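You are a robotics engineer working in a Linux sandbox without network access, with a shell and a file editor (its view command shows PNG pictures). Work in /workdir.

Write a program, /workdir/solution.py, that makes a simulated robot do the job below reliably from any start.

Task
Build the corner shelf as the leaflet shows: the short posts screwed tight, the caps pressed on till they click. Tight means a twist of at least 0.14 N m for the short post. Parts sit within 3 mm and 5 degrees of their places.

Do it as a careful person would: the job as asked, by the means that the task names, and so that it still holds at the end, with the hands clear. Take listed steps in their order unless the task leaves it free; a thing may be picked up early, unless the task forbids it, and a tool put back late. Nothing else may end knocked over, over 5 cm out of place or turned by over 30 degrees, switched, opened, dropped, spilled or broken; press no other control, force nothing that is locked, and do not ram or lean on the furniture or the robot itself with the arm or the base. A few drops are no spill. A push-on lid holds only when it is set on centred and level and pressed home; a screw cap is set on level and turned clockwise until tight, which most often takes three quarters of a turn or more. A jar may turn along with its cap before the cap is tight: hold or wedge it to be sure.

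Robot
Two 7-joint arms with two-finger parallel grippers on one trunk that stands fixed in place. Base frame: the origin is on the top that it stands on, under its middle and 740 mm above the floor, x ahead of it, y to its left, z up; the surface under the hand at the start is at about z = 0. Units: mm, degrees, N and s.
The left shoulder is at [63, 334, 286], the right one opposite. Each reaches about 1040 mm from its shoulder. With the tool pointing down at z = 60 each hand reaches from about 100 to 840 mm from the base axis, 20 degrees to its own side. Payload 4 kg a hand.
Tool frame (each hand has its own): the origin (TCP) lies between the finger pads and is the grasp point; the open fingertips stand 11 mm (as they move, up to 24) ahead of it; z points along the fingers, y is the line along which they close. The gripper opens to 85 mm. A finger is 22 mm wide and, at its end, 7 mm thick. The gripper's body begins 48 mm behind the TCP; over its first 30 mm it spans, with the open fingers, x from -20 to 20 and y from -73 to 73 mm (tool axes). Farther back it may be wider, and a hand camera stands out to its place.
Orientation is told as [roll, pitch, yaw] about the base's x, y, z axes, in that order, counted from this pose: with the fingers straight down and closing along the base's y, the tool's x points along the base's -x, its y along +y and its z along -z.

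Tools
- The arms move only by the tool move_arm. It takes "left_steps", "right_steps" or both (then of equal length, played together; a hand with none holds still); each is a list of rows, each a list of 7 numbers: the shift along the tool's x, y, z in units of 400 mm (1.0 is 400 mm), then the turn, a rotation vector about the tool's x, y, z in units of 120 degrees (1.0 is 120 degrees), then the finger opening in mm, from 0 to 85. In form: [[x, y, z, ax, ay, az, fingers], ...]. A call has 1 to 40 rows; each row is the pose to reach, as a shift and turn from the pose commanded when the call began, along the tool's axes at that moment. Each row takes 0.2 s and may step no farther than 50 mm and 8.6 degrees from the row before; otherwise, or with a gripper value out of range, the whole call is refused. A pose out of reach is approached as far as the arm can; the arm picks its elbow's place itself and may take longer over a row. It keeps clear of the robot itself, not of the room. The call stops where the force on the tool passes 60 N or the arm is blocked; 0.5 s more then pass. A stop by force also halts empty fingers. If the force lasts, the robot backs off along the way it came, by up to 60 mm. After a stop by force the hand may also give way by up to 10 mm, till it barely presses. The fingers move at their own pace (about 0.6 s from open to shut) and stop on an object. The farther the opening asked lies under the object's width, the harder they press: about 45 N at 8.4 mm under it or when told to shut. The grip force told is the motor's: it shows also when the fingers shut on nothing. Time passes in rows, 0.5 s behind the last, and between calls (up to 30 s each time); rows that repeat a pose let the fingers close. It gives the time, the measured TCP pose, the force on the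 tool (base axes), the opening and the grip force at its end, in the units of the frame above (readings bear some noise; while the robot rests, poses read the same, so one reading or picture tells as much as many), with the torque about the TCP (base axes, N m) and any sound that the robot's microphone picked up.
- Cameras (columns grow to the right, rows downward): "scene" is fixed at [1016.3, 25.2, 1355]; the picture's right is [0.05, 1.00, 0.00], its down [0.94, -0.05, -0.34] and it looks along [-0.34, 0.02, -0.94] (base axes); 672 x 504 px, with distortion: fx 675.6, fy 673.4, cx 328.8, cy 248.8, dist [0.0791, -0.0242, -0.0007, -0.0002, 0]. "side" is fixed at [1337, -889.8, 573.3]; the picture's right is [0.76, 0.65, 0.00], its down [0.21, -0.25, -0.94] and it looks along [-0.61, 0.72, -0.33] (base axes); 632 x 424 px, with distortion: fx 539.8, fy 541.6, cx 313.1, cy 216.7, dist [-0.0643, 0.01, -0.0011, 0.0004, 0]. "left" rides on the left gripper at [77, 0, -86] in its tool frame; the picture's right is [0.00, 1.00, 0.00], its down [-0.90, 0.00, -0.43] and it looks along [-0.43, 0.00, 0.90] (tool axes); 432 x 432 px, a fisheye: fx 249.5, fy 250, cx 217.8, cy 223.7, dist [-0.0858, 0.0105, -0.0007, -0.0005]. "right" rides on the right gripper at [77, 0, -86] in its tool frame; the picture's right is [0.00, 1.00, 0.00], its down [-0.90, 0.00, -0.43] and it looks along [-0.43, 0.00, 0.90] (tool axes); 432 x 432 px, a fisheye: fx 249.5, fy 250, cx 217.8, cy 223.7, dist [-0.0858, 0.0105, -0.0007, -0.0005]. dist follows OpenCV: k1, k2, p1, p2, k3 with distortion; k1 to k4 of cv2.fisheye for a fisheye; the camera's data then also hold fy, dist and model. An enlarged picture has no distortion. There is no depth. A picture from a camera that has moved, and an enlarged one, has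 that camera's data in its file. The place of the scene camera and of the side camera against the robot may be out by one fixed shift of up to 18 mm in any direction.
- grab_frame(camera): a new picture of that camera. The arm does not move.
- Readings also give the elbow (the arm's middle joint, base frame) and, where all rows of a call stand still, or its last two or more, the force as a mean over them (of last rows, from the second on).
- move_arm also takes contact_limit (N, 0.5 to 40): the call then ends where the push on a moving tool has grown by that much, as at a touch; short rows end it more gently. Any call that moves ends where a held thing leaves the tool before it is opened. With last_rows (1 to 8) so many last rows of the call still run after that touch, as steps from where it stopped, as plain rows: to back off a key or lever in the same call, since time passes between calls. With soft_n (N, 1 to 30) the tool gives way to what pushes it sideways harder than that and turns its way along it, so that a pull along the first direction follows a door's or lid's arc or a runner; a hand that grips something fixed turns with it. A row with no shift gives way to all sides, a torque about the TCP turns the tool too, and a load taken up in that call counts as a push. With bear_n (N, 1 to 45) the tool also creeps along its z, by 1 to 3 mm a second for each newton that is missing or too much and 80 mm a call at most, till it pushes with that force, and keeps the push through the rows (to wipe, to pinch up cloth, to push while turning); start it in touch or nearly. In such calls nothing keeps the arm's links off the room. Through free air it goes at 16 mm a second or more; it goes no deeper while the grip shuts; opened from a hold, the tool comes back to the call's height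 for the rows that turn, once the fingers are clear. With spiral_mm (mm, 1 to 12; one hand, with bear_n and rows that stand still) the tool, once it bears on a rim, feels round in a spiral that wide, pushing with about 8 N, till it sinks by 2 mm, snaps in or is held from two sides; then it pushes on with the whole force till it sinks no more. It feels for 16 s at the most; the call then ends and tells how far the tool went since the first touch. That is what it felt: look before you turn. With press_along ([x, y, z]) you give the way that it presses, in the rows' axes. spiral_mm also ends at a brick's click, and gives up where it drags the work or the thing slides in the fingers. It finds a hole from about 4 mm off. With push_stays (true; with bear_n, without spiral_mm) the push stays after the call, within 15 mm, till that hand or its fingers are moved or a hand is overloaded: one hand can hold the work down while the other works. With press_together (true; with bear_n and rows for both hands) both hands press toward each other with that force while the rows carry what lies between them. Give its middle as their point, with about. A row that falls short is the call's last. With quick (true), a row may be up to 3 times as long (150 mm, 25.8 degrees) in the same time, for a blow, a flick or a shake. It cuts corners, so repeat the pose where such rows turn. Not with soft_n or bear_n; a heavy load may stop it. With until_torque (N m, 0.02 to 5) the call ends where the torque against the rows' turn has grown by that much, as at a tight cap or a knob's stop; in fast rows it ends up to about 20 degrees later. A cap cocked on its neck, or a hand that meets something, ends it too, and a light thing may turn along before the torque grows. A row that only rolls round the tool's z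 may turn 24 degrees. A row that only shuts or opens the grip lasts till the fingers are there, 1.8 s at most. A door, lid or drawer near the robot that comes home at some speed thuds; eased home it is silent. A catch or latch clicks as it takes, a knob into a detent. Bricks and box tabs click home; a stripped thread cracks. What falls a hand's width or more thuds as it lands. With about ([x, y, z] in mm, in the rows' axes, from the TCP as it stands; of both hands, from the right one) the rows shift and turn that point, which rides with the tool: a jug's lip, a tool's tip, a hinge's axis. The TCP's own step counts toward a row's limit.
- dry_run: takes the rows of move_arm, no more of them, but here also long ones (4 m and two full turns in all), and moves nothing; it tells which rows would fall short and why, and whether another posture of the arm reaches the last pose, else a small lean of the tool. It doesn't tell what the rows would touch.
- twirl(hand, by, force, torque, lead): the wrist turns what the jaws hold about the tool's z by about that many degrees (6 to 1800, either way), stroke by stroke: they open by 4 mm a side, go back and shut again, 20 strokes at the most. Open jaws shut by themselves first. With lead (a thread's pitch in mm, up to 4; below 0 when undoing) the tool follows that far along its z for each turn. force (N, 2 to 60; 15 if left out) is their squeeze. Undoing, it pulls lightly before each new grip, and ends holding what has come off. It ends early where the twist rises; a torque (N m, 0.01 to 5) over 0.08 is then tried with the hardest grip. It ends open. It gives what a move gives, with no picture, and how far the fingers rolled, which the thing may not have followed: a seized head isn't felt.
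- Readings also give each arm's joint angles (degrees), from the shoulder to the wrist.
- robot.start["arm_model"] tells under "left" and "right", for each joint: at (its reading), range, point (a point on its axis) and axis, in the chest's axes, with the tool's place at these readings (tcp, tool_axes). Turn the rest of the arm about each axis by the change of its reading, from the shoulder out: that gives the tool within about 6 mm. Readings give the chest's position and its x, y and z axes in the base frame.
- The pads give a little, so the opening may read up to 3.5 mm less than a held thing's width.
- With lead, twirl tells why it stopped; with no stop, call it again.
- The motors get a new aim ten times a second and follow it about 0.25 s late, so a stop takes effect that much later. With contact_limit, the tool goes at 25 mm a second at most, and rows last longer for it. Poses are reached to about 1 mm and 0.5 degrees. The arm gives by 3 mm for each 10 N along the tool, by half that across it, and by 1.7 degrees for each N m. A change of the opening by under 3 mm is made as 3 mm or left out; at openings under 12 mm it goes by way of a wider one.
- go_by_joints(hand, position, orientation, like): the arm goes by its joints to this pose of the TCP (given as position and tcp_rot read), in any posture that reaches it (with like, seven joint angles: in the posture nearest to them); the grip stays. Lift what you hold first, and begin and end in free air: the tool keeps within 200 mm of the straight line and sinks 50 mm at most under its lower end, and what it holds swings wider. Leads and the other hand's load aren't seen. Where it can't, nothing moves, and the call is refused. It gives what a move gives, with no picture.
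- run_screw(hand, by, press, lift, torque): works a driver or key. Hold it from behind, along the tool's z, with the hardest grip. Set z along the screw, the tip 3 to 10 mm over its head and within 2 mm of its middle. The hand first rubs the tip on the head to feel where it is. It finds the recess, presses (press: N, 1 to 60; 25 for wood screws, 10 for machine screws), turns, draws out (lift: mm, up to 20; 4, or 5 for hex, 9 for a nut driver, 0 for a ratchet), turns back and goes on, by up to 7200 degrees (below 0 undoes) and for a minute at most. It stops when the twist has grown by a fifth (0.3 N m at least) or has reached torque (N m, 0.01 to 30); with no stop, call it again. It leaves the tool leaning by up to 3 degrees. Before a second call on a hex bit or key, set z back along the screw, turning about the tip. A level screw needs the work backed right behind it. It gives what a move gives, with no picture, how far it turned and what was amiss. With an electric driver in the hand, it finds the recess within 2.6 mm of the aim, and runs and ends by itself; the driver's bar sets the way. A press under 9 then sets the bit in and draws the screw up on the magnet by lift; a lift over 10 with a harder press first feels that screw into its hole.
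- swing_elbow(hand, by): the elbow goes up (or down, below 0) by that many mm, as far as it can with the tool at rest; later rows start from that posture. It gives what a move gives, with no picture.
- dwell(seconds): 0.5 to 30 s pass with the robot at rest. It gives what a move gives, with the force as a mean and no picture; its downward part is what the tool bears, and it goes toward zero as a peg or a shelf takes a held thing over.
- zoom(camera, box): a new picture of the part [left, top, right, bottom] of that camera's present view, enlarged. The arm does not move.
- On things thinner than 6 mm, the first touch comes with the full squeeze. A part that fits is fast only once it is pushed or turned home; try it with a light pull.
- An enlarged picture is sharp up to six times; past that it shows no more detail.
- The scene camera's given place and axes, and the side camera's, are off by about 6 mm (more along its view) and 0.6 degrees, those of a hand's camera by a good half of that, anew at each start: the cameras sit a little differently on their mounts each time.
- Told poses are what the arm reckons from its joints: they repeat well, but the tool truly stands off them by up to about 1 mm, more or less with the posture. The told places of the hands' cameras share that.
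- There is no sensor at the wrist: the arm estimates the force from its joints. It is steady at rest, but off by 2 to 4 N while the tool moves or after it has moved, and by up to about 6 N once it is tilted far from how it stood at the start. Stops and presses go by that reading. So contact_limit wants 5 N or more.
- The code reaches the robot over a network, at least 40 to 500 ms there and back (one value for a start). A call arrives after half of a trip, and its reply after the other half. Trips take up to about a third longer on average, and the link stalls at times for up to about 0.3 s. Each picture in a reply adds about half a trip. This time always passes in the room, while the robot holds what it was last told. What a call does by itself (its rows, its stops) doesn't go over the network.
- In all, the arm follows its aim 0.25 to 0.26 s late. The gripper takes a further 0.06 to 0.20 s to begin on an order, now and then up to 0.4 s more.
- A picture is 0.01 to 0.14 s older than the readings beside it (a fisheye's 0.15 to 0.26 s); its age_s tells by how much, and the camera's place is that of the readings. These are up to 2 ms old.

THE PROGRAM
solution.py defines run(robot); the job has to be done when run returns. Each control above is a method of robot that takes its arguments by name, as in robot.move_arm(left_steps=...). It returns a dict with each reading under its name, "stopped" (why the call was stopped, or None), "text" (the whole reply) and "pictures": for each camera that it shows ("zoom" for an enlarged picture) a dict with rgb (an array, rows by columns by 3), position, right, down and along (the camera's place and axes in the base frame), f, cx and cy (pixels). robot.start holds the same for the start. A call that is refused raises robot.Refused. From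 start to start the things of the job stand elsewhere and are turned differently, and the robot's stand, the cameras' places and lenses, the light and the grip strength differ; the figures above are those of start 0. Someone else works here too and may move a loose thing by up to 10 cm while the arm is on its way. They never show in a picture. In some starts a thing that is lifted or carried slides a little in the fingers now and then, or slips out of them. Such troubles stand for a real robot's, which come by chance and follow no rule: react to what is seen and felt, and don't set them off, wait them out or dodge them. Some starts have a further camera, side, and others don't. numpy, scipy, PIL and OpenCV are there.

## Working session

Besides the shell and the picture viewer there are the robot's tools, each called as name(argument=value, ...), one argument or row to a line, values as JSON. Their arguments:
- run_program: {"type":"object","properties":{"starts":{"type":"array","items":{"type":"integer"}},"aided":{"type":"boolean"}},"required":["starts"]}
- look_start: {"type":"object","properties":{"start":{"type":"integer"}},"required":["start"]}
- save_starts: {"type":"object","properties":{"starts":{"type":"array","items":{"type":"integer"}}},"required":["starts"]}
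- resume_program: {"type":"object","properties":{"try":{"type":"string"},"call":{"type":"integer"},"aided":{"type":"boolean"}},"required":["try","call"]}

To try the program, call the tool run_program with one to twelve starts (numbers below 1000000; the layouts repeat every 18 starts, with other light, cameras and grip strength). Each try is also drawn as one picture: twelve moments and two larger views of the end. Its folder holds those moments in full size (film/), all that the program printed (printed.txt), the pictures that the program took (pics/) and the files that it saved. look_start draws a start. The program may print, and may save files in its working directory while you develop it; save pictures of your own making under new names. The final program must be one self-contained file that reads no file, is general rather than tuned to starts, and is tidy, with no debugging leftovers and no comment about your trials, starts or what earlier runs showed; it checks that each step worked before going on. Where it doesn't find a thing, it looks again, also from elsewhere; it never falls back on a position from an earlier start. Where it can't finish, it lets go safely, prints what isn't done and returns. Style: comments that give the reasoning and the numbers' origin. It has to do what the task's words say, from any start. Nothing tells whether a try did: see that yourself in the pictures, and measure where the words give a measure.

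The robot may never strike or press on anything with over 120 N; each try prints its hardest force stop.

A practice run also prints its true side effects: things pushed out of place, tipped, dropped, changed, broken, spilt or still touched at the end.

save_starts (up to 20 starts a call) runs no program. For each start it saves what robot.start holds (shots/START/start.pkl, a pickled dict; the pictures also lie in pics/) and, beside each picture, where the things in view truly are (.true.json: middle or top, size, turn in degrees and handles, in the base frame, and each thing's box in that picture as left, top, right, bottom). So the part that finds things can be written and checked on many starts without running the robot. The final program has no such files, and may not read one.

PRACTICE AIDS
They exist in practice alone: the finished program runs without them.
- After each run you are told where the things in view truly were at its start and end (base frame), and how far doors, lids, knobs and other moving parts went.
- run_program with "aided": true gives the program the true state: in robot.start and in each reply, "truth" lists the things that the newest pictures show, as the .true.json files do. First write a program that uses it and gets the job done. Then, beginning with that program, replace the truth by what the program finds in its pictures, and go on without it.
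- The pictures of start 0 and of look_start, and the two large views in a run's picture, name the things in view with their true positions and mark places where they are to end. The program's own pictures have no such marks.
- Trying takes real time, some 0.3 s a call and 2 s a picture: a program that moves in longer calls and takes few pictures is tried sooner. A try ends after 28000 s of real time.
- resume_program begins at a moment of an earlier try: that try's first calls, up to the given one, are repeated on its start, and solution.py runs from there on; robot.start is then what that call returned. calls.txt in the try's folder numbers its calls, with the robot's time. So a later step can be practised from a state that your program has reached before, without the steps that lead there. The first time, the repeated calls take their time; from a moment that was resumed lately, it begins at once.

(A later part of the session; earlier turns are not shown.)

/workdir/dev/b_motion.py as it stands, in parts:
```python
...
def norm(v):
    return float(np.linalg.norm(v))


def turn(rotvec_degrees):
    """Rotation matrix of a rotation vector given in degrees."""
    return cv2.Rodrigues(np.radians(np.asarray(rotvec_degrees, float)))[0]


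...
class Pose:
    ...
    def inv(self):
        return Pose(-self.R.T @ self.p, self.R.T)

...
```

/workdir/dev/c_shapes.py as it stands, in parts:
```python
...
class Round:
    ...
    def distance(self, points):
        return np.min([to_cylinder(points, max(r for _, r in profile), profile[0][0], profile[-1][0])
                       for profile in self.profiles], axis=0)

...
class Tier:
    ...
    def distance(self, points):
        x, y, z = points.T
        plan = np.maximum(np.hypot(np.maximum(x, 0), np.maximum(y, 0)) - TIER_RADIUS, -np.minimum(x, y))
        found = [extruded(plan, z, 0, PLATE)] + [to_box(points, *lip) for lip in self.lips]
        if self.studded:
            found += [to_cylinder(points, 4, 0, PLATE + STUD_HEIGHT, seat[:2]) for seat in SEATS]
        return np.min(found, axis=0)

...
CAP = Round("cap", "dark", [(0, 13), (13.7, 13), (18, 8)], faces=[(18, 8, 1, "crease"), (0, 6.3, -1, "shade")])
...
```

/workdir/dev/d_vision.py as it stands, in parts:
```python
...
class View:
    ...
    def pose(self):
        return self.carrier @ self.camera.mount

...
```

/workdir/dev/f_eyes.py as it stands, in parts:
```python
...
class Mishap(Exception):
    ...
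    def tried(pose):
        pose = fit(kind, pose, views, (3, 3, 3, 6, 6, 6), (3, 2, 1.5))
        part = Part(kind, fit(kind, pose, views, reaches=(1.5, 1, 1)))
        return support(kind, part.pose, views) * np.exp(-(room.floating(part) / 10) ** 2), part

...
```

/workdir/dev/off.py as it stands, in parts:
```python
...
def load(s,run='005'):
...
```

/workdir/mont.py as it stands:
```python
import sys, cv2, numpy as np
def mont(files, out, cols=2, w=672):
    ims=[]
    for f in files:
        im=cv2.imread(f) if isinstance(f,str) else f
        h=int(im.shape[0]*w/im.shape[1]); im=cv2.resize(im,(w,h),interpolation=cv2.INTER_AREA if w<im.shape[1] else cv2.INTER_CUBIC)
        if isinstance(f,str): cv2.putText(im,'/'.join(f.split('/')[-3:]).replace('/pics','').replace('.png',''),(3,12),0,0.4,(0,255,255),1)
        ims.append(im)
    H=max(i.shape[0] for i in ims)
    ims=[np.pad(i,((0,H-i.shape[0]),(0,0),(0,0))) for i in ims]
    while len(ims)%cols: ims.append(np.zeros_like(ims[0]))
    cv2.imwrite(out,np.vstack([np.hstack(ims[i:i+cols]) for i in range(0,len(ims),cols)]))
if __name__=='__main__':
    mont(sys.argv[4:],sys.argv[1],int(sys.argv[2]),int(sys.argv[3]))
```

```bash
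cd /workdir && cat dev/e_room.py dev/f_eyes.py
```

```text
# ---------------------------------------------------------------------------------------------
# The room, as far as it is known, and the choice of grips in it.
# ---------------------------------------------------------------------------------------------

class Room:
    def __init__(self, base):
        self.base, self.parts = base, [base]
        base.built = True
        blocks = [((12, -15, -8), (158, 0, 6)), ((-15, 12, -8), (0, 158, 6)),            # the jig's bars
                  ((-500, -900, -23), (130, -410, 170)), ((-500, 530, -23), (200, 900, 170))]   # other workplaces
        blocks += [((231, y - 4, -8), (239, y + 4, 0)) for y in (-250, -185, -120, 25, 85, 145)]   # storage pins
        blocks += [((229, y - 6, -8), (241, y + 6, 10)) for y in (290, 355, 420)]
        self.fixtures = [Part(Block(*block), base.pose) for block in blocks]
        self.fixtures += [Part(Block((170, -17, -8), (184, 17, 6)), base.pose @ Pose(R=turn(45 * Z))),   # the jig's stop
                          Part(Block((-150, -140, 0), (0, 310, 310)), base.pose @ Pose((-50, 0, -23), turn(-22 * Y)))]  # leaflet

    def loose(self, kind):
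        return [part for part in self.parts if part.kind is kind and not part.built]

    def height(self, points):
        """How far the nearest of the points is off the table and the board."""
        local = self.base.pose.inv()(points)
        local = local[local[:, 2] < local[:, 2].min() + 20]
        return min(local[:, 2].min() - TABLE_TOP, to_box(local, (*BOARD[0], -99), (*BOARD[1], BOARD_TOP)).min())

    def gap(self, points, skip=(), enough=25.0):
        """How far the nearest of the points is off all things, up to `enough`."""
        low, high = points.min(axis=0), points.max(axis=0)
        for thing in self.parts + self.fixtures:
            middle, reach = thing.middle, thing.kind.size + max(enough, 0)
            if thing not in skip and norm(middle - np.clip(middle, low, high)) < reach:
                near = points[((points - middle) ** 2).sum(axis=1) < reach ** 2]
                if len(near):
                    enough = min(enough, thing.kind.distance(thing.pose.inv()(near)).min())
        return float(enough)

    def floating(self, part):
        """How far a part is off what could bear it; below 0 if it sticks in that."""
        points = part.pose(part.kind.skin)
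        tiers = [tier for tier in self.parts if isinstance(tier.kind, Tier) and tier is not part and tier.middle[2] < part.middle[2]]
        return min([self.height(points)] + [tier.kind.distance(tier.pose.inv()(points)).min() for tier in tiers])

    def rest(self, part, eye):
        """Pictures tell the depth least well, but a loose part rests on something, mostly flat."""
        for axis in (Z, -Z, part.pose.axis * (1, 1, 0) + 1e-9):
            if angle(part.pose.axis, axis) < 4:
                part.pose = Pose(part.middle, swing(part.pose.axis, axis) @ part.pose.R) @ Pose(-part.kind.middle)
        ray = part.middle - eye
        part.pose = part.pose + ray * -np.clip(self.floating(part), -3, 3) / ray[2]

    def free_places(self, part, count=5):
        """Roomy spots on the board, apart from each other."""
        spots = self.base.pose([(x, y, BOARD_TOP) for x in range(100, 270, 12) for y in range(-280, 330, 12)])
        room = np.array([self.gap(spot[None] + 5 * Z, [part], 60) for spot in spots])
        room -= 0.02 * np.linalg.norm(spots - self.base.pose((180, 85, 0)), axis=1)
        for _ in range(count):
            best = spots[room.argmax()]
            room[np.linalg.norm(spots - best, axis=1) < 70] = -np.inf
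            yield best


MOST_LEAN = 56.0       # beyond this the wrist comes down among the things on the board
HOVER = 45.0           # the hand stops this far short of a grip, and looks once more


@functools.lru_cache(maxsize=None)
def holds(kind, slant):
    """Tool poses in a round part's frame, the jaws across it and `slant` degrees off its axis,
    each with a cost that grows as less of the pads bears on it and as its weight gains leverage."""
    R, tip = DOWN @ turn(Y * slant), fingertip(2 * kind.radius)
    straight = kind.profiles[0][1][0]
    band = np.array([(x, 0, z) for x in (-2.5, 0, 2.5) for z in np.arange(0.5, straight)])
    found = []
    for at in ([7.0] if kind is CAP else straight * vec(0.3, 0.5, 0.7, 0.87)):
        for depth in ((14.0,) if slant == 0 and kind is not CAP else (-1, 1, 3, 5, 7, 9)):
            for aside in ((0, -7, 7) if kind is CAP else (0,)):
                hold = Pose(Z * at - R @ vec(aside, 0, tip - depth), R)
                x, _, z = hold.inv()(band).T
                bearing_on = band[(abs(x) < 10.5) & (z < tip - 0.5) & (z > tip - 37)]
                length = len(bearing_on) / 3
                if length >= 4 and kind.distance(hold(gripper_skin(round(2 * kind.radius + 8)))).min() > 2:
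                    lever = (bearing_on[:, 2].mean() - 0.55 * straight) * np.sin(np.radians(slant))
                    found.append((3 * max(1 - length / min(straight, 20), 0) ** 2 + (lever / 30) ** 2 + (aside / 14) ** 2, hold))
    return found


def spun(pose, hold):
    """The tool poses that a hold gives on a round part: any way round if the part stands,
    with the jaws level if it lies. Each comes with the cost of its lean."""
    if abs(pose.axis[2]) > 0.96:
        spins = range(0, 360, 15)
    else:
        spins = bearing(pose.R[2]) + vec(0, 180)
    tools = (pose @ Pose(R=turn(Z * spin)) @ hold for spin in spins)
    return [((angle(tool.axis, -Z) / 60) ** 2, tool) for tool in tools if angle(tool.axis, -Z) < MOST_LEAN]


def cheapest(options, judge):
    """Of (cost, option) pairs, the one that is cheapest once `judge` has added its part.
    `judge` gives (further cost, result) and is slow, so hopeless options are not judged."""
    best = np.inf, None
    for cost, option in sorted(options, key=lambda pair: pair[0]):
        if cost > best[0] - 0.1:
            break
        further, result = judge(option)
        if cost + further < best[0]:
            best = cost + further, result
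    return best


def strain(hand, *poses):
    """Cost of the arm's posture at these poses."""
    cost = 0.0
    for pose in poses:
        q = hand.posture(pose)
        if q is None:
            return np.inf
        cost = max(cost, max(1 - hand.chain.margin(q) / 25, 0) + max(1 - q[5] / 35, 0) + abs(q[2]) / 100)
    return cost


def crowding(room, hand, part, tool):
    """Cost of opening and shutting the jaws round a part at this tool pose, and how wide they may open."""
    width = part.kind.width
    if norm(hand.wrist(tool)) > REACH or room.height(tool(gripper_skin(round(width)))) < 1.3:
        return np.inf, None
    best = np.inf, None
    for extra, cost in ((14, 0), (9, 0.3), (5, 1.0)):
        skin = gripper_skin(round(width + extra))
        points = np.vstack([(tool + tool.axis * -back)(skin) for back in (0, 15, 30)])
        gap = room.gap(points, [part], 10)
        if gap > 1 and room.height(points) > 1.3:
            best = min(best, (cost + 3 * (1 - gap / 10) ** 2, (tool, width + extra)), key=lambda pair: pair[0])
        if best[0] < 0.3:
            break
    if best[1] is None:
        return best
    return best[0] + strain(hand, tool, tool + tool.axis * -HOVER), best[1]


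class Transfer:
    """How a part gets from where it is to a goal."""

    def __init__(self, hand, part, hold, pick, place):
        self.hand, self.part, self.hold = hand, part, hold
        (self.pick, self.pick_opening), (self.place, self.place_opening) = pick, place


def plan_transfer(room, hands, part, goals, slants):
    """The cheapest transfer of a round part to one of the goals (poses with costs), and its cost."""
    def judge(option):
        hand, hold, picks = option
        pick_cost, pick = cheapest(picks, lambda tool: crowding(room, hand, part, tool))
        if pick is None:
            return np.inf, None
        places = [(cost + lean + 0.3 * (norm(hand.wrist(tool)) > 640), tool) for cost, goal in goals for lean, tool in spun(goal, hold)]
        place_cost, place = cheapest(places, lambda tool: crowding(room, hand, part, tool))
        return pick_cost + place_cost - leans[id(hold)], place and Transfer(hand, part, hold, pick, place)

    options, leans = [], {}
    for slant in slants:
        for cost, hold in holds(part.kind, slant):
            picks, places = spun(part.pose, hold), spun(goals[0][1], hold)
            if not (picks and places):
                break
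            leans[id(hold)] = min(lean for lean, _ in picks) + min(lean for lean, _ in places)
            options += [(cost + leans[id(hold)] + 0.5 * (hand.side * part.middle[1] < 0), (hand, hold, picks)) for hand in hands]
    return cheapest(options, judge)


# ---------------------------------------------------------------------------------------------
# Getting about and looking.
# ---------------------------------------------------------------------------------------------

class Mishap(Exception):
    """A step went wrong in a way that a fresh look and another go may mend."""


def travel(room, hand, goal):
    """Up, across and down, no higher than needed: what may slip should not fall far."""
    cloud = gripper_skin(round(hand.width))
    if hand.held:
        cloud = np.vstack([cloud, hand.carried(hand.held.kind.skin)])

    def free(pose):
        points = pose(cloud)
        return room is None or min(room.gap(points, [hand.held]), room.height(points)) >= 18

    start = hand.aim
    for height in np.arange(max(start.p[2], goal.p[2]), 460, 20):
        ends = [hand.drawn_in(Pose((*pose.p[:2], height), pose.R)) for pose in (start, goal)]
        if not all(map(free, ends)):
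            continue
        ways = ([hand.drawn_in(pose) for pose in way] for way in glides(*ends))
        way = next((way for way in ways if hand.chain.follows(way, hand.joints)), None)
        if way is None:
            break
        if all(map(free, way)):
            if hand.play(line(start, ends[0]) + way + line(ends[1], goal)):
                return
            break
    if hand.reply["stopped"]:
        raise Mishap(f"the {hand.name} hand was stopped on its way: {hand.reply['stopped']}")
    # The rows would run a joint into its limit, so the arm changes its posture high above the work.
    high = [hand.drawn_in(Pose((*pose.p[:2], 400), swing(pose.axis, -Z) @ pose.R)) for pose in (hand.aim, goal)]
    hand.move(hand.drawn_in(Pose(high[0].p, hand.aim.R)))
    hand.jump(high[1])
    if not hand.move(hand.drawn_in(Pose(high[1].p, goal.R)), goal):
        raise Mishap(f"the {hand.name} hand did not get to its goal")


def snap(hand, points):
    """An enlarged picture of these points, once the arm has come to rest."""
    hand.rest()
    picture = hand.robot.zoom(camera=hand.name, box=hand.camera.box(hand.pose, points))["pictures"]["zoom"]
    # The picture's axes are told with more digits than the tool's.
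    return View(picture, hand.camera, Pose(hand.pose.p, camera_pose(picture).R @ hand.camera.told.R.T), hand.width)


def camera_at(hand, place, side, lean=0.0):
    """The tool pose that puts the hand's camera at a place."""
    R = down(side, lean)
    return Pose(place - R @ hand.camera.mount.p, R)


def look(room, hand, centre, radius, skip=()):
    """Two pictures from above, 30 degrees apart. The fingers leave a window of 28 degrees to
    either side of the tool's direction, which sets the least distance."""
    def judge(option):
        side, eyes = option
        tools = [camera_at(hand, eye, side) for eye in eyes]
        if any(norm(hand.wrist(tool)) > REACH or room.gap(tool(gripper_skin(85))) < 20 for tool in tools):
            return np.inf, None
        blocked = sum(room.gap(np.linspace(centre + Z * 12, eye, 40), skip, 8) < 8 for eye in eyes)
        return blocked + strain(hand, *tools), tools

    options, now = [], bearing(hand.aim.R[:, 0])
    for side, further, aside in itertools.product(range(0, 360, 45), (0, 50, 120, 200), range(-1, 8)):
        distance = max(215, 2.2 * radius) + further
        middle = centre + Z * distance + (aside >= 0) * heading(45 * aside) * 0.25 * distance
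        if (middle - centre) @ heading(side) > radius - 0.5 * distance:
            eyes = sorted((middle + heading(side + way) * 0.27 * distance for way in (90, -90)), key=lambda eye: norm(eye - hand.aim.p))
            options.append((further / 100 + 0.4 * (aside >= 0) + abs(wrap(side - now)) / 400, (side, eyes)))
    tools = cheapest(options, judge)[1]
    if tools is None:
        raise Mishap(f"the {hand.name} hand cannot look there")
    views = []
    for tool in tools:
        travel(room, hand, tool)
        views.append(snap(hand, np.vstack([ring(radius, 0, 12), ring(0.7 * radius, 0.6 * radius, 12)]) + centre))
    return views


def readings(room, kind, views, centre, half):
    """Ways to read close-ups as a round part of this kind that rests near `centre`: (merit, part)."""
    def tried(pose):
        pose = fit(kind, pose, views, (3, 3, 3, 6, 6, 6), (3, 2, 1.5))
        part = Part(kind, fit(kind, pose, views, reaches=(1.5, 1, 1)))
        return support(kind, part.pose, views) * np.exp(-(room.floating(part) / 10) ** 2), part

    starts = []
    for view in views:
        for score, seen in spot(view, kind, attitudes(kind), centre, half, 1.5, 4 + int(half / 15)):
            # One picture leaves the depth open: the part may be down on the table, or lean from the board's edge.
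            ray = seen(kind.middle) - view.pose.p
            leans = [(-8, -14), (-8, 14)] if kind is not CAP and abs(seen.axis[2]) < 0.5 else [(-8, 0)]
            for drop, lean in [(0, 0), (-15, 0)] + leans:
                pose = placed(kind, seen(kind.middle) + ray * drop / ray[2], turn(np.cross(Z, seen.axis) * lean) @ seen.axis)
                if score > 0.3 and abs(room.floating(Part(kind, pose))) < 6:
                    starts.append(pose)
    found = [tried(pose) for pose in starts]
    # A hard shadow along one side can draw a fit off, so doubtful ones are begun again a little aside.
    if found and max(merit for merit, _ in found) < 0.55:
        found += [tried(pose + heading(way) * 3) for pose in starts[:1] + starts[len(starts) // 2:][:1] for way in range(0, 360, 60)]
    return found
```

```bash
cd /workdir && cat dev/g_job.py dev/z_debug.py dev/x6.py build.sh
```

```text
# ---------------------------------------------------------------------------------------------
# Finding the kit and handling its parts.
# ---------------------------------------------------------------------------------------------

KIT = {SHORT: 3, LONG: 3, CAP: 3, HOLED: 2}


def mat_shades(base, views):
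    """How the board's mat looks in these pictures: the coolest third of what shows of the board."""
    grid = np.stack(np.meshgrid(*(np.arange(a + 10, b - 10, 5) for a, b in BOARD.T), [BOARD_TOP]), -1)
    colours = np.vstack([view.sample(view.project(base(grid[:, :, 0]))).reshape(-1, 4) for view in views])
    found = shades(colours[colours[:, 3] > 0.999])
    return np.median(found[found[:, 1] <= np.percentile(found[:, 1], 33)], axis=0)


def overlap(a, b):
    return b.kind.distance(b.pose.inv()(a.pose(a.kind.skin))).min() < -4 or norm(a.middle - b.middle) < 15


def centred(kind, carried):
    """A round part's pose in the tool frame, once the pads have brought its axis between them."""
    return Pose(carried(kind.middle) * (1, 0, 1), swing(carried.axis, carried.axis * (1, 0, 1)) @ carried.R) @ Pose(-kind.middle)


class Bench:
    def __init__(self, robot):
        self.robot, self.room = robot, None
        self.hands = [Hand(robot, name) for name in ("right", "left")]
        pictures = robot.start["pictures"]
        for hand in self.hands:
            hand.camera = Camera(pictures[hand.name], hand.pose.inv() @ camera_pose(pictures[hand.name]))
        self.scene = Camera(pictures["scene"], camera_pose(pictures["scene"]))
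        self.bases = {}         # the bottom tier's pose as each arm reckons it

    @staticmethod
    def home(hand):
        """High up on its own side: out of the other arm's way and of the scene camera's sight."""
        return Pose((450, 450 * hand.side, 390), down(0))

    def park(self, hand):
        if norm(hand.aim.p - self.home(hand).p) > 5:
            travel(self.room, hand, self.home(hand))

    def use(self, hand):
        """Only one arm is over the work at a time."""
        for other in self.hands:
            if other is not hand:
                self.park(other)
        return hand

    def nearest(self, point):
        return self.use(self.hands[int(point[1] > 0)])

    def overview(self, points):
        picture = self.robot.zoom(camera="scene", box=self.scene.box(Pose(), points))["pictures"]["zoom"]
        return View(picture, self.scene, Pose())

    def set_up(self):
        """Finds the bottom tier, and calibrates all three cameras on it."""
        for hand in self.hands:
            hand.move(hand.aim + Z * max(390 - hand.aim.p[2], 0))
            hand.jump(self.home(hand))
        view = self.overview(corners((200, -600, 0), (800, 600, 0)))
        tiers = [fit(HOLED, pose, [view], (20, 20, 0.1, 0.1, 0.1, 5)) for y in (-330, 0, 330)
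                 for score, pose in spot(view, HOLED, attitudes(HOLED), vec(500, y, 30), 200, 4, 3) if score > 0.5]
        # The bottom tier lies between the other two, and shows studs where they show holes.
        for rough in sorted(tiers, key=lambda pose: support(HOLED, pose, [view]) - support(BOTTOM, pose, [view])):
            if all(self.calibrate(hand, rough) for hand in self.hands):
                break
        else:
            raise Mishap("the bottom tier is not to be seen")
        self.room = Room(Part(BOTTOM, self.bases[self.hands[0]].towards(self.bases[self.hands[1]], 0.5)))
        base = self.room.base.pose
        self.scene.mat = mat_shades(base, [view])
        view = self.overview(base(corners((-40, -40, 0), (210, 210, 0))))
        self.scene.told = self.scene.told + (base.p - fit(BOTTOM, rough + Z * (base.p - rough.p), [view], (20, 20, 0.1, 0.1, 0.1, 5)).p)
        fit(BOTTOM, base, [view], np.full(6, 0.01), camera=self.scene)

    def calibrate(self, hand, rough):
        """Six pictures from all round tell the tier's place apart from the camera's mounting error.
        The tier's height is known from the top that it stands on, which fixes the scale."""
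        middle, views = rough(vec(75, 75, 0)), []
        for side, lean, offset in ((-90, 0, (-60, -70, 270)), (-90, 0, (90, -30, 240)), (0, 0, (70, -60, 270)),
                                   (90, 0, (90, 40, 240)), (90, 0, (-60, 70, 270)), (70 * hand.side, 25, (70, 170 * hand.side, 220))):
            travel(None, hand, camera_at(hand, middle + offset, side, lean))
            views.append(snap(hand, rough(np.vstack([ring(195, 0, 8, span=90), corners((-20, -20, 0), (0, 190, 30))]))))
        travel(None, hand, self.home(hand))
        pose = spot(views[1], HOLED, attitudes(HOLED), vec(*middle[:2], -TABLE_TOP), 60, 3, 1)[0][1]
        hand.camera.error = np.zeros(6)
        pose = fit(BOTTOM, pose, views, (20, 20, 0.3, 0.2, 0.2, 5), (10, 8, 6, 4, 3, 2, 1.5, 1, 1), hand.camera)
        self.bases[hand], hand.camera.mat = pose, mat_shades(pose, views)
        return support(BOTTOM, pose, views) > max(0.45, support(HOLED, pose, views))

    def missing(self, kind):
        return KIT[kind] - sum(part.kind is kind for part in self.room.parts)

    def survey(self):
        """Finds all loose parts anew. The scene camera tells where to look, the close-ups what is there."""
        room = self.room
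        for hand in self.hands:
            self.park(hand)
        room.parts = [part for part in room.parts if part.built]
        tiles = []
        for y in (-305, -55, 195, 445):
            middle = room.base.pose((165, y, BOARD_TOP))
            tiles.append((middle, self.overview(middle + corners((-260, -190, 0), (260, 190, 0)))))
        found = [(score, Part(HOLED, pose), view) for middle, view in tiles
                 for score, pose in spot(view.without(room.parts), HOLED, attitudes(HOLED), middle + vec(-60, 0, 25), 150, 4, 2)]
        for score, part, view in sorted(found, key=lambda entry: -entry[0]):
            if score > 0.45 and self.missing(HOLED) and all(norm((part.middle - other.middle)[:2]) > 100 for other in room.parts):
                part.pose = fit(HOLED, part.pose, [view], (10, 10, 3, 1, 1, 5))
                room.parts.append(part)
        hints = []
        for middle, view in tiles:
            view = view.without(room.parts)
            for kind, x in itertools.product((LONG, SHORT, CAP), (-125, 125)):
                hints += [(score, Part(kind, pose)) for score, pose in spot(view, kind, attitudes(kind), middle + X * x, 126, 2, 5)]
        hints = [part for score, part in sorted(hints, key=lambda hint: -hint[0] - (hint[1].kind is LONG)) if score > 0.45]
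        # The long posts come first: they are tall enough to be in the hands' way.
        room.parts += [part for part in hints if part.kind is LONG and part.tilt < 10][:self.missing(LONG)]
        looked = []
        for hint in hints:
            fresh = all(norm((hint.middle - place)[:2]) > 25 for place in looked)
            if fresh and self.missing(hint.kind) and not any(overlap(hint, part) for part in room.parts):
                looked.append(hint.middle)
                self.inspect(self.nearest(hint.middle), vec(*hint.middle[:2], room.base.pose.p[2] + BOARD_TOP))

    def inspect(self, hand, centre, half=45.0):
        """Renews what is known of the round parts whose middles lie within `half` of a place."""
        room = self.room

        def there(part):
            return isinstance(part.kind, Round) and not part.built and np.abs((part.middle - centre)[:2]).max() < half

        views = look(room, hand, centre, half + 40, [part for part in room.parts if there(part)])
        room.parts = [part for part in room.parts if not there(part)]
        views = [view.without([part for part in room.parts if part.middle[2] > centre[2] + 14 and (part.built or part.kind is HOLED)]) for view in views]
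        found = [entry for kind in (SHORT, LONG, CAP) for entry in readings(room, kind, views, centre, half + 6)]
        for merit, part in sorted(found, key=lambda entry: -entry[0]):
            if merit > 0.42 and self.missing(part.kind) and not any(overlap(part, other) for other in room.parts):
                room.rest(part, views[0].pose.p / 2 + views[1].pose.p / 2)
                room.parts.append(part)
        return [part for part in room.parts if there(part)]

    def take(self, plan):
        """Grips a round part as planned and lifts it."""
        room, hand, part, kind = self.room, self.use(plan.hand), plan.part, plan.part.kind
        hand.grip(plan.pick_opening)
        travel(room, hand, plan.pick + plan.pick.axis * -HOVER)
        # A last look from close by: the part may have been moved while the arm was on its way.
        view = snap(hand, surround(part)).without([other for other in room.parts if other.kind is HOLED and not other.built])
        before = part.pose
        part.pose = fit(kind, before, [view], (1.5, 1.5, 1.5, 1, 1, 1), (3, 2, 1.5, 1, 1))
        if support(kind, part.pose, [view]) < 0.3:
            raise Mishap(f"a {kind.name} is no longer where it was")
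        room.rest(part, view.pose.p)
        tool = part.pose @ before.inv() @ plan.pick
        hand.move(tool + tool.axis * -15)
        if not hand.move(tool, step=5, contact_limit=10) and norm(hand.pose.p - tool.p) > 2.5:
            hand.move(tool + tool.axis * -HOVER)
            raise Mishap(f"the fingers met something on their way to a {kind.name}")
        hand.grip(0)
        hand.held, hand.carried = part, centred(kind, tool.inv() @ part.pose)
        self.check_grip(hand)
        hand.move(hand.aim + Z * 40, step=15)
        self.check_grip(hand)

    def check_grip(self, hand):
        """The opening reads up to 3.5 mm under the width of what is held."""
        if not -4.5 < hand.width - hand.held.kind.width < 2.5:
            raise Mishap(f"a {hand.held.kind.name} is not in the {hand.name} hand as it should be")

    def look_in_hand(self, hand):
        """Measures how the held part sits now: it can slide and turn between the pads, but no more."""
        kind = hand.held.kind
        view = snap(hand, surround(Part(kind, hand.pose @ hand.carried)))
        self.check_grip(hand)
        # Turned so that its own y is the tool's, which makes the doubts easy to state.
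        pose = view.carrier @ hand.carried @ Pose(R=turn(Z * (bearing(hand.carried.R[1]) - 90)))
        pose = fit(kind, pose, [view], (3, 0.5, 3, 0.5, 3, 0.1), (4, 3, 2, 1.5, 1, 1))
        hand.carried = view.carrier.inv() @ pose
        return support(kind, pose, [view])

    def let_go(self, hand, opening):
        hand.held.pose = hand.pose @ hand.carried
        hand.held = None
        hand.grip(opening)
        hand.move(hand.aim + hand.aim.axis * -HOVER, step=15)

    def set_down(self, plan):
        """Sets the held part on the board, feeling for it."""
        hand, kind = plan.hand, plan.part.kind
        travel(self.room, hand, plan.place + Z * 25)
        self.look_in_hand(hand)
        tool = aligned(plan, hand.carried)
        hand.move(tool + Z * 8, step=10)
        hand.move(tool + Z * -4, step=1.5, contact_limit=5)
        self.let_go(hand, plan.place_opening)

    def fetch(self, kind, goal):
        """Gets a part of this kind into a hand, held along its axis, and gives the plan for its goal."""
        room = self.room
        for _ in range(5):
            if not room.loose(kind):
                raise Mishap(f"no {kind.name} is to be seen")
            part = min(room.loose(kind), key=lambda part: self.choose(part, goal)[0]) if _ == 0 else part
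            near = [found for found in self.inspect(self.nearest(part.middle), vec(*part.middle[:2], room.base.pose.p[2] + BOARD_TOP), 25) if found.kind is kind]
            if not near:
                raise Mishap(f"a {kind.name} is no longer where it was")
            part = min(near, key=lambda found: norm(found.middle - part.middle))
            cost, plan, final = self.choose(part, goal)
            if plan is None:
                raise Mishap(f"there is no room to grip a {kind.name}")
            self.take(plan)
            if final:
                return plan
            self.set_down(plan)
        raise Mishap(f"a {kind.name} does not stay upright")

    def choose(self, part, goal):
        """The next move for a part: to its goal if it can be held along its axis, else upright onto
        the board, else flat onto the board where there is more room to turn it."""
        room, kind, best = self.room, part.kind, (np.inf, None, False)
        slants = [sign * slant for slant in (0, 15, 30, 37, 45, 53, 60, 75, 90, 105, 120, 135) for sign in (1, -1)][1:]
        for handicap, axes in ((0, None), (3, [Z]), (7, [heading(way) for way in range(0, 360, 45)])):
            if best[0] <= handicap + 1:
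                break
            if axes is None:
                cost, plan = plan_transfer(room, self.hands, part, [(0, goal)], [0])
            else:
                goals = [(0.1 * rank, placed(kind, spot + Z * (kind.middle[2] if axis[2] else kind.radius), axis))
                         for rank, spot in enumerate(room.free_places(part)) for axis in axes]
                cost, plan = plan_transfer(room, self.hands, part, goals, slants)
            if cost + handicap < best[0]:
                best = cost + handicap, plan, axes is None
        return best


def surround(part):
    """Points a little way round a part, for framing it."""
    points = part.pose(part.kind.skin)
    return np.vstack([points + step for step in 9 * np.vstack([np.eye(3), -np.eye(3)])])


def aligned(plan, carried):
    """The planned tool pose at the goal, changed as little as will do for how the part really sits."""
    goal = plan.place @ plan.hold.inv()
    R = swing(plan.place.R @ carried.axis, goal.axis) @ plan.place.R
    return Pose(goal.p - R @ carried.p, R)


# ---- DEV ONLY ----
import time as _time, pickle as _pickle, traceback as _tb, os as _os
np.set_printoptions(precision=1,suppress=True,linewidth=200)
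_LOG=open('log.txt','w'); _T0=_time.time(); _B=[None]; _N=[0]
def log(*a):
    t=max(h.reply['time_s'] for h in _B[0].hands) if _B[0] else 0
    print('%5.0f/%4.0f'%(t,_time.time()-_T0),*a,file=_LOG,flush=True)
def _d(x):
    if isinstance(x,Part): return '%s%s t%.0f b%.0f'%(x.kind.name[0].upper(),x.middle,x.tilt,bearing(x.pose.axis if isinstance(x.kind,Round) else x.pose.R[:,0]))
    if isinstance(x,Hand): return x.name
    if isinstance(x,Pose): return 'P%s lean%.0f cam%.0f'%(x.p,angle(x.axis,-Z),bearing(x.R[:,0]))
    if isinstance(x,Transfer): return '%s %s -> %s open %.0f/%.0f'%(x.hand.name,_d(x.pick),_d(x.place),x.pick_opening,x.place_opening)
    if isinstance(x,(list,tuple)): return '['+', '.join(map(_d,x))+']'
    if isinstance(x,(Round,Tier)): return x.name
    if isinstance(x,float): return '%.2f'%x
    return str(x)
def _draw(v,items):
    im=v.image[...,2::-1].clip(0,255).astype(np.uint8).copy(); im[v.image[...,3]<0.5,2]//=2
    for kind,pose in items:
        rel=v.pose.inv()@pose
        try:
            for P,N,t in kind.edges(rel.inv().p,lambda q:v.pixels(rel(q))):
                if len(P):
                    for u in v.pixels(rel(P)): cv2.circle(im,tuple(int(a) for a in np.clip(u*16,-1e6,1e6)),9,(0,0,255),-1,cv2.LINE_AA,4)
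        except Exception: pass
    return im
_VIEWS=[]
def _dump(tag,items):
    if not _VIEWS: return
    _os.makedirs('dbg',exist_ok=True); _N[0]+=1
    cv2.imwrite('dbg/%03d_%s.jpg'%(_N[0],tag),np.hstack([cv2.resize(_draw(v,items),(int(432*v.image.shape[1]/v.image.shape[0]),432)) for v in _VIEWS[-4:]]))
    _pickle.dump(([(np.dstack([v.raw,(v.image[...,3]*255).astype(np.uint8)]),v.f,v.centre,v.carrier.p,v.carrier.R,v.camera.told.p,v.camera.told.R,v.camera.error,v.camera.mat) for v in _VIEWS],[(k.name,p.p,p.R) for k,p in items]),open('dbg/%03d_%s.pkl'%(_N[0],tag),'wb'))
    _VIEWS.clear(); return _N[0]
_vi=View.__init__
def _vi2(self,picture,*a): _vi(self,picture,*a); self.raw=picture['rgb']; _VIEWS.append(self)
View.__init__=_vi2
def _trace(cls,name,dump=False,extra=None):
    f=getattr(cls,name)
    def g(self,*a,**k):
        if cls.__name__!='Hand': _B[0]=_B[0] or self
        t=_time.time(); r='RAISED'
        try:
            r=f(self,*a,**k); return r
        finally:
            n=''
            if dump and self.room:
                held={id(h.held):h for h in self.hands}
                n=_dump(name,[(p.kind,_VIEWS[-1].carrier@held[id(p)].carried if id(p) in held and name=='look_in_hand' else p.pose) for p in self.room.parts]) if _VIEWS else ''
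            log(name,_d(a),'=>',_d(r),extra(self,*a) if extra and not isinstance(r,str) else '','#%s'%n if n else '','(%.0fs)'%(_time.time()-t))
    setattr(cls,name,g)
_pl=Hand.play
def _play(self,poses,**o):
    r=_pl(self,poses,**o)
    if not r or o: log('   play',self.name,o,'goal',poses[-1].p,'at',self.pose.p,'F',self.reading('contact_force'),'w',self.width,'stop:',self.reply['stopped'],'|',' '.join(l for l in self.reply['text'].split('\n') if not l.startswith(('left_','right_','chest','time_s','stopped')))[:300])
    elif 'sound' in self.reply: log('   sound',self.reply['sound'])
    return r
Hand.play=_play
_trace(Hand,'jump',extra=lambda h,*a:h.joints)
_trace(Bench,'calibrate',extra=lambda s,h,r:(s.bases[h].p,h.camera.error))
_trace(Bench,'set_up',True)
_trace(Bench,'survey',True,lambda s:_d(s.room.parts))
_trace(Bench,'inspect',True); _trace(Bench,'take',True,lambda s,p:(p.hand.width,p.hand.joints)); _trace(Bench,'choose'); _trace(Bench,'set_down',True,lambda s,p:_d(p.part))
_trace(Bench,'look_in_hand',True,lambda s,h:(h.carried.p,h.carried.axis*57.3))
def run(robot):
    b=Bench(robot); b.set_up(); b.survey()
    for seat in SEATS[:1]:
        goal=b.room.base.pose@Pose(seat)
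        plan=b.fetch(SHORT,goal); h=plan.hand
        travel(b.room,h,plan.place+Z*35); b.look_in_hand(h)
        tool=plan.place+(b.bases[h](seat)-goal.p)
        h.move(tool+Z*15,step=10); h.rest(); log('tool',tool.p)
        h.play([h.aim]*3,bear_n=8,spiral_mm=4); log('foot above plate',h.pose.p-tool.p)
        for k in range(3):
            h.reply=robot.twirl(hand=h.name,by=360,force=20,torque=0.2,lead=1.25); h.aim=h.pose; log('twirl',h.pose.p-tool.p,h.width,h.reply['stopped'],h.reply['text'][:400].replace('\n','; '),'...',h.reply['text'][-300:].replace('\n','; '))
            if h.reply['stopped']: break
        h.held=None; h.grip(40); h.move(h.aim+Z*70)
#!/bin/bash
cd /workdir/dev; cat b_motion.py c_shapes.py d_vision.py d2_spot.py e_room.py f_eyes.py "$@" > ../solution.py; python3 -m pyflakes ../solution.py 2>/dev/null | head; python3 -c "import ast;ast.parse(open('/workdir/solution.py').read())"
```

```bash
cd /workdir && python3 mont.py /tmp/m.png 2 700 runs/011_start1/dbg/001_set_up.jpg runs/011_start1/dbg/002_inspect.jpg runs/011_start1/dbg/003_inspect.jpg runs/011_start1/dbg/006_inspect.jpg; ls shots; python3 - <<'E'
import json,glob
for f in glob.glob('/workdir/shots/1/pics/*scene*.true.json')+glob.glob('/workdir/shots/1/*scene*.true.json'):
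    print(f)
    for t in json.load(open(f)):
        print(t)
E
```

```text
0
1
10
11
12
13
14
15
16
17
2
3
4
5
6
7
8
9
/workdir/shots/1/pics/000_scene.true.json
time_s
things
```

View /tmp/m.png

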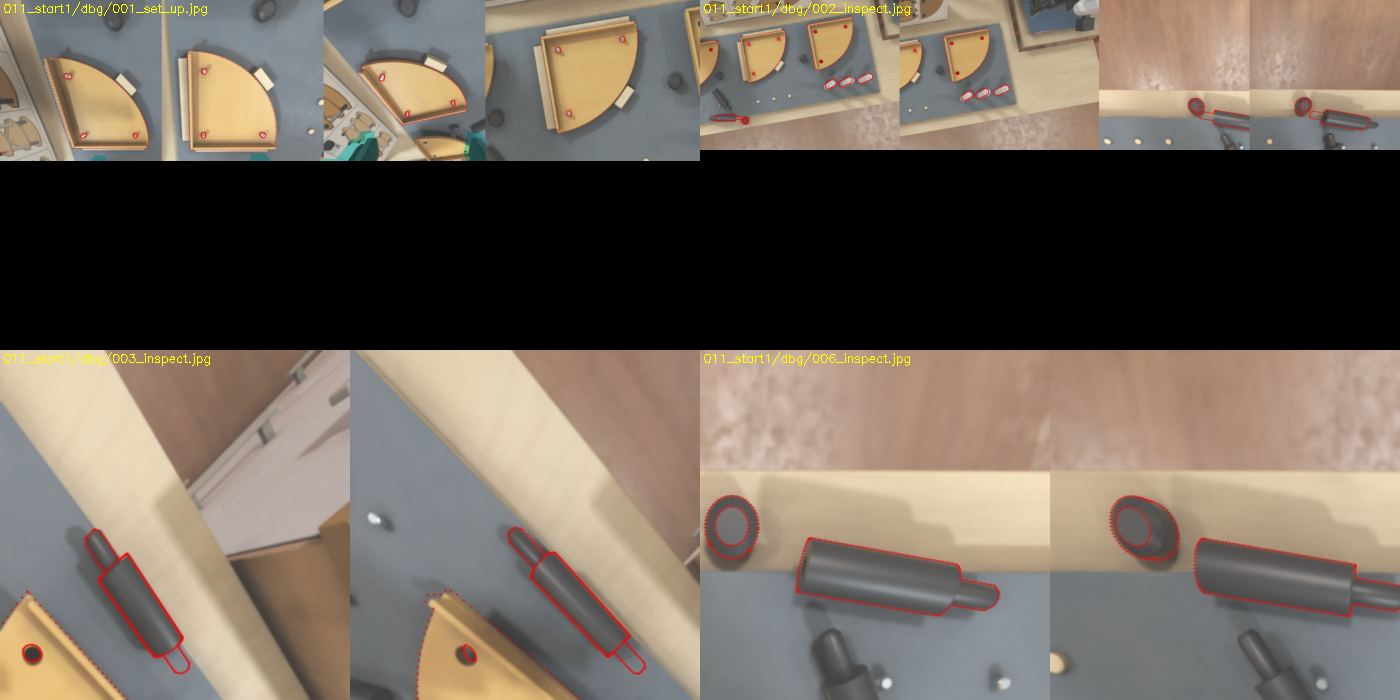

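```bash
cd /workdir && cat tr.py; python3 - <<'E'
import json,glob
d=json.load(open('/workdir/shots/1/pics/000_scene.true.json'))
for t in d['things']:
    print({k:v for k,v in t.items() if k!='box'})
E
```

```text
import json,glob,pickle
for s in range(18):
    th={}
    for f in glob.glob(f'shots/{s}/pics/*.true.json'):
        for t in json.load(open(f))['things']:
            th[(t['name'],tuple(t.get('centre',[])))]=t
    st=pickle.load(open(f'shots/{s}/start.pkl','rb'))
    print('START',s,st['left_position'],st['right_position'],list(st['pictures']), st['pictures']['scene']['position'])
    for n in ['studded bottom tier','holed tier','short post','long post','post cap']:
        print('  ',n,[ (t['centre'],t['yaw'],t['tilt']) for k,t in sorted(th.items()) if k[0]==n], {tuple(t['size']) for k,t in th.items() if k[0]==n})
    print('   other',{k[0] for k in th}-{'studded bottom tier','holed tier','short post','long post','post cap'})
{'name': 'holed tier', 'centre': [450.0, -190.0, 53.0], 'size': [170.0, 170.0, 25.0], 'yaw': 90.0, 'tilt': 0, 'foot_top_z': [40.0, 65.0]}
{'name': 'holed tier', 'centre': [450.0, 320.0, 53.0], 'size': [170.0, 170.0, 25.0], 'yaw': 90.0, 'tilt': 0, 'foot_top_z': [40.0, 65.0]}
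{'name': 'long post', 'centre': [600.0, 270.0, 72.0], 'size': [24.0, 24.0, 113.0], 'yaw': 90.0, 'tilt': 0, 'foot_top_z': [15.0, 128.0]}
{'name': 'long post', 'centre': [600.0, 335.0, 72.0], 'size': [24.0, 24.0, 113.0], 'yaw': 90.0, 'tilt': 0, 'foot_top_z': [15.0, 128.0]}
{'name': 'long post', 'centre': [600.0, 400.0, 72.0], 'size': [24.0, 24.0, 113.0], 'yaw': 90.0, 'tilt': 0, 'foot_top_z': [15.0, 128.0]}
{'name': 'short post', 'centre': [585.0, -126.0, 27.0], 'size': [24.0, 24.0, 95.0], 'yaw': 118.0, 'tilt': 90, 'foot_top_z': [12.0, 41.0]}
{'name': 'post cap', 'centre': [479.0, 201.0, 24.0], 'size': [26.0, 26.0, 18.0], 'yaw': -60.0, 'tilt': 0, 'foot_top_z': [15.0, 33.0]}
{'name': 'short post', 'centre': [650.0, -136.0, 27.0], 'size': [24.0, 24.0, 95.0], 'yaw': 171.0, 'tilt': 90, 'foot_top_z': [12.0, 41.0]}
{'name': 'post cap', 'centre': [674.0, -55.0, 9.0], 'size': [26.0, 26.0, 18.0], 'yaw': -153.0, 'tilt': 0, 'foot_top_z': [0.0, 18.0]}
{'name': 'short post', 'centre': [484.0, -326.0, 27.0], 'size': [24.0, 24.0, 95.0], 'yaw': 88.0, 'tilt': 90, 'foot_top_z': [11.0, 43.0]}
{'name': 'post cap', 'centre': [491.0, -123.0, 24.0], 'size': [26.0, 26.0, 18.0], 'yaw': 125.0, 'tilt': 0, 'foot_top_z': [15.0, 33.0]}
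{'name': 'corner shelf leaflet', 'centre': [183.0, 60.0, 133.0], 'size': [420.0, 193.0, 265.0], 'yaw': 90.0, 'tilt': 0, 'foot_top_z': [0.0, 265.0]}
{'name': 'studded bottom tier', 'centre': [450.0, 65.0, 32.0], 'size': [170.0, 170.0, 33.0], 'yaw': 90.0, 'tilt': 0, 'foot_top_z': [15.0, 48.0]}
{'name': 'corner shelf kit board', 'centre': [495.0, 65.0, 20.0], 'size': [800.0, 320.0, 40.0], 'yaw': 90.0, 'tilt': 0, 'foot_top_z': [0.0, 40.0]}
```

```bash
cd /workdir && python3 - <<'E'
import re
p='dev/g_job.py'; s=open(p).read()
s=s.replace('''    return b.kind.distance(b.pose.inv()(a.pose(a.kind.skin))).min() < -4 or norm(a.middle - b.middle) < 15
''','''    """Whether the core of round part a lies in b, so that not both can be real."""
    core = a.kind.middle + (a.kind.skin - a.kind.middle) * (0.5, 0.5, 0.8)
    return b.kind.distance(b.pose.inv()(a.pose(core))).min() < -1.5 or norm(a.middle - b.middle) < 15
''')
open(p,'w').write(s)
p='dev/f_eyes.py'; s=open(p).read()
s=s.replace('''    return found
''','''    # A post's body suits either way round, so the spigot has to decide.
    if kind is not CAP:
        found += [tried(part.pose @ Pose(Z * kind.body, turn(X * 180))) for merit, part in found if merit > 0.4 and part.tilt > 45]
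    return found
''')
open(p,'w').write(s)
E
./build.sh g_job.py z_debug.py x6.py
```

```text
(no output)
```

run_program(
  starts=[1],
)

```text
start 1: the program ran to its end; ended at 348 s after 128 calls; force stops 0; side effects: none; picture: runs/012_start1/film.png
truly, at the start (base frame, mm): holed tier middle [450.0, -190.0, 53.0], turned 90.0 degrees; holed tier middle [450.0, 320.0, 53.0], turned 90.0 degrees; long post middle [600.0, 270.0, 72.0], turned 90.0 degrees; long post middle [600.0, 335.0, 72.0], turned 90.0 degrees; long post middle [600.0, 400.0, 72.0], turned 90.0 degrees; short post middle [585.0, -126.0, 27.0], turned 118.0 degrees; post cap middle [479.0, 201.0, 24.0], turned -60.0 degrees; short post middle [650.0, -136.0, 27.0], turned 171.0 degrees; post cap middle [674.0, -55.0, 9.0], turned -153.0 degrees; short post middle [484.0, -326.0, 27.0], turned 88.0 degrees; post cap middle [491.0, -123.0, 24.0], turned 125.0 degrees; corner shelf leaflet middle [183.0, 60.0, 133.0], turned 90.0 degrees; studded bottom tier middle [450.0, 65.0, 32.0], turned 90.0 degrees; corner shelf kit board middle [495.0, 65.0, 20.0], turned 90.0 degrees
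truly, at the end (base frame, mm): holed tier middle [450.0, -191.0, 53.0], turned 90.0 degrees; holed tier middle [450.0, 319.0, 53.0], turned 90.0 degrees; long post middle [600.0, 270.0, 72.0], turned 90.0 degrees; long post middle [600.0, 335.0, 72.0], turned 90.0 degrees; long post middle [600.0, 400.0, 72.0], turned 90.0 degrees; short post middle [585.0, -126.0, 27.0], turned 118.0 degrees; post cap middle [479.0, 201.0, 24.0], turned -60.0 degrees; short post middle [391.0, 6.0, 81.0], turned 5.0 degrees; post cap middle [674.0, -55.0, 9.0], turned -153.0 degrees; short post middle [483.0, -326.0, 27.0], turned 88.0 degrees; post cap middle [491.0, -123.0, 24.0], turned 125.0 degrees; studded bottom tier middle [451.0, 64.0, 32.0], turned 89.0 degrees; corner shelf kit board middle [495.0, 65.0, 20.0], turned 90.0 degrees; corner shelf leaflet middle [183.0, 60.0, 133.0], turned 90.0 degrees; trolley kit board middle [280.0, 90.0, -180.0], turned 90.0 degrees
truly, parts that move: first panel cam turns from 0 (shut) to 170 (open) degrees: -0 at the start, -0 to -0 on the way, -0 at the end; island right top drawer slides from 0 (shut) to 351 (open) mm: 0 at the start, 0 to 0 on the way, 0 at the end
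```

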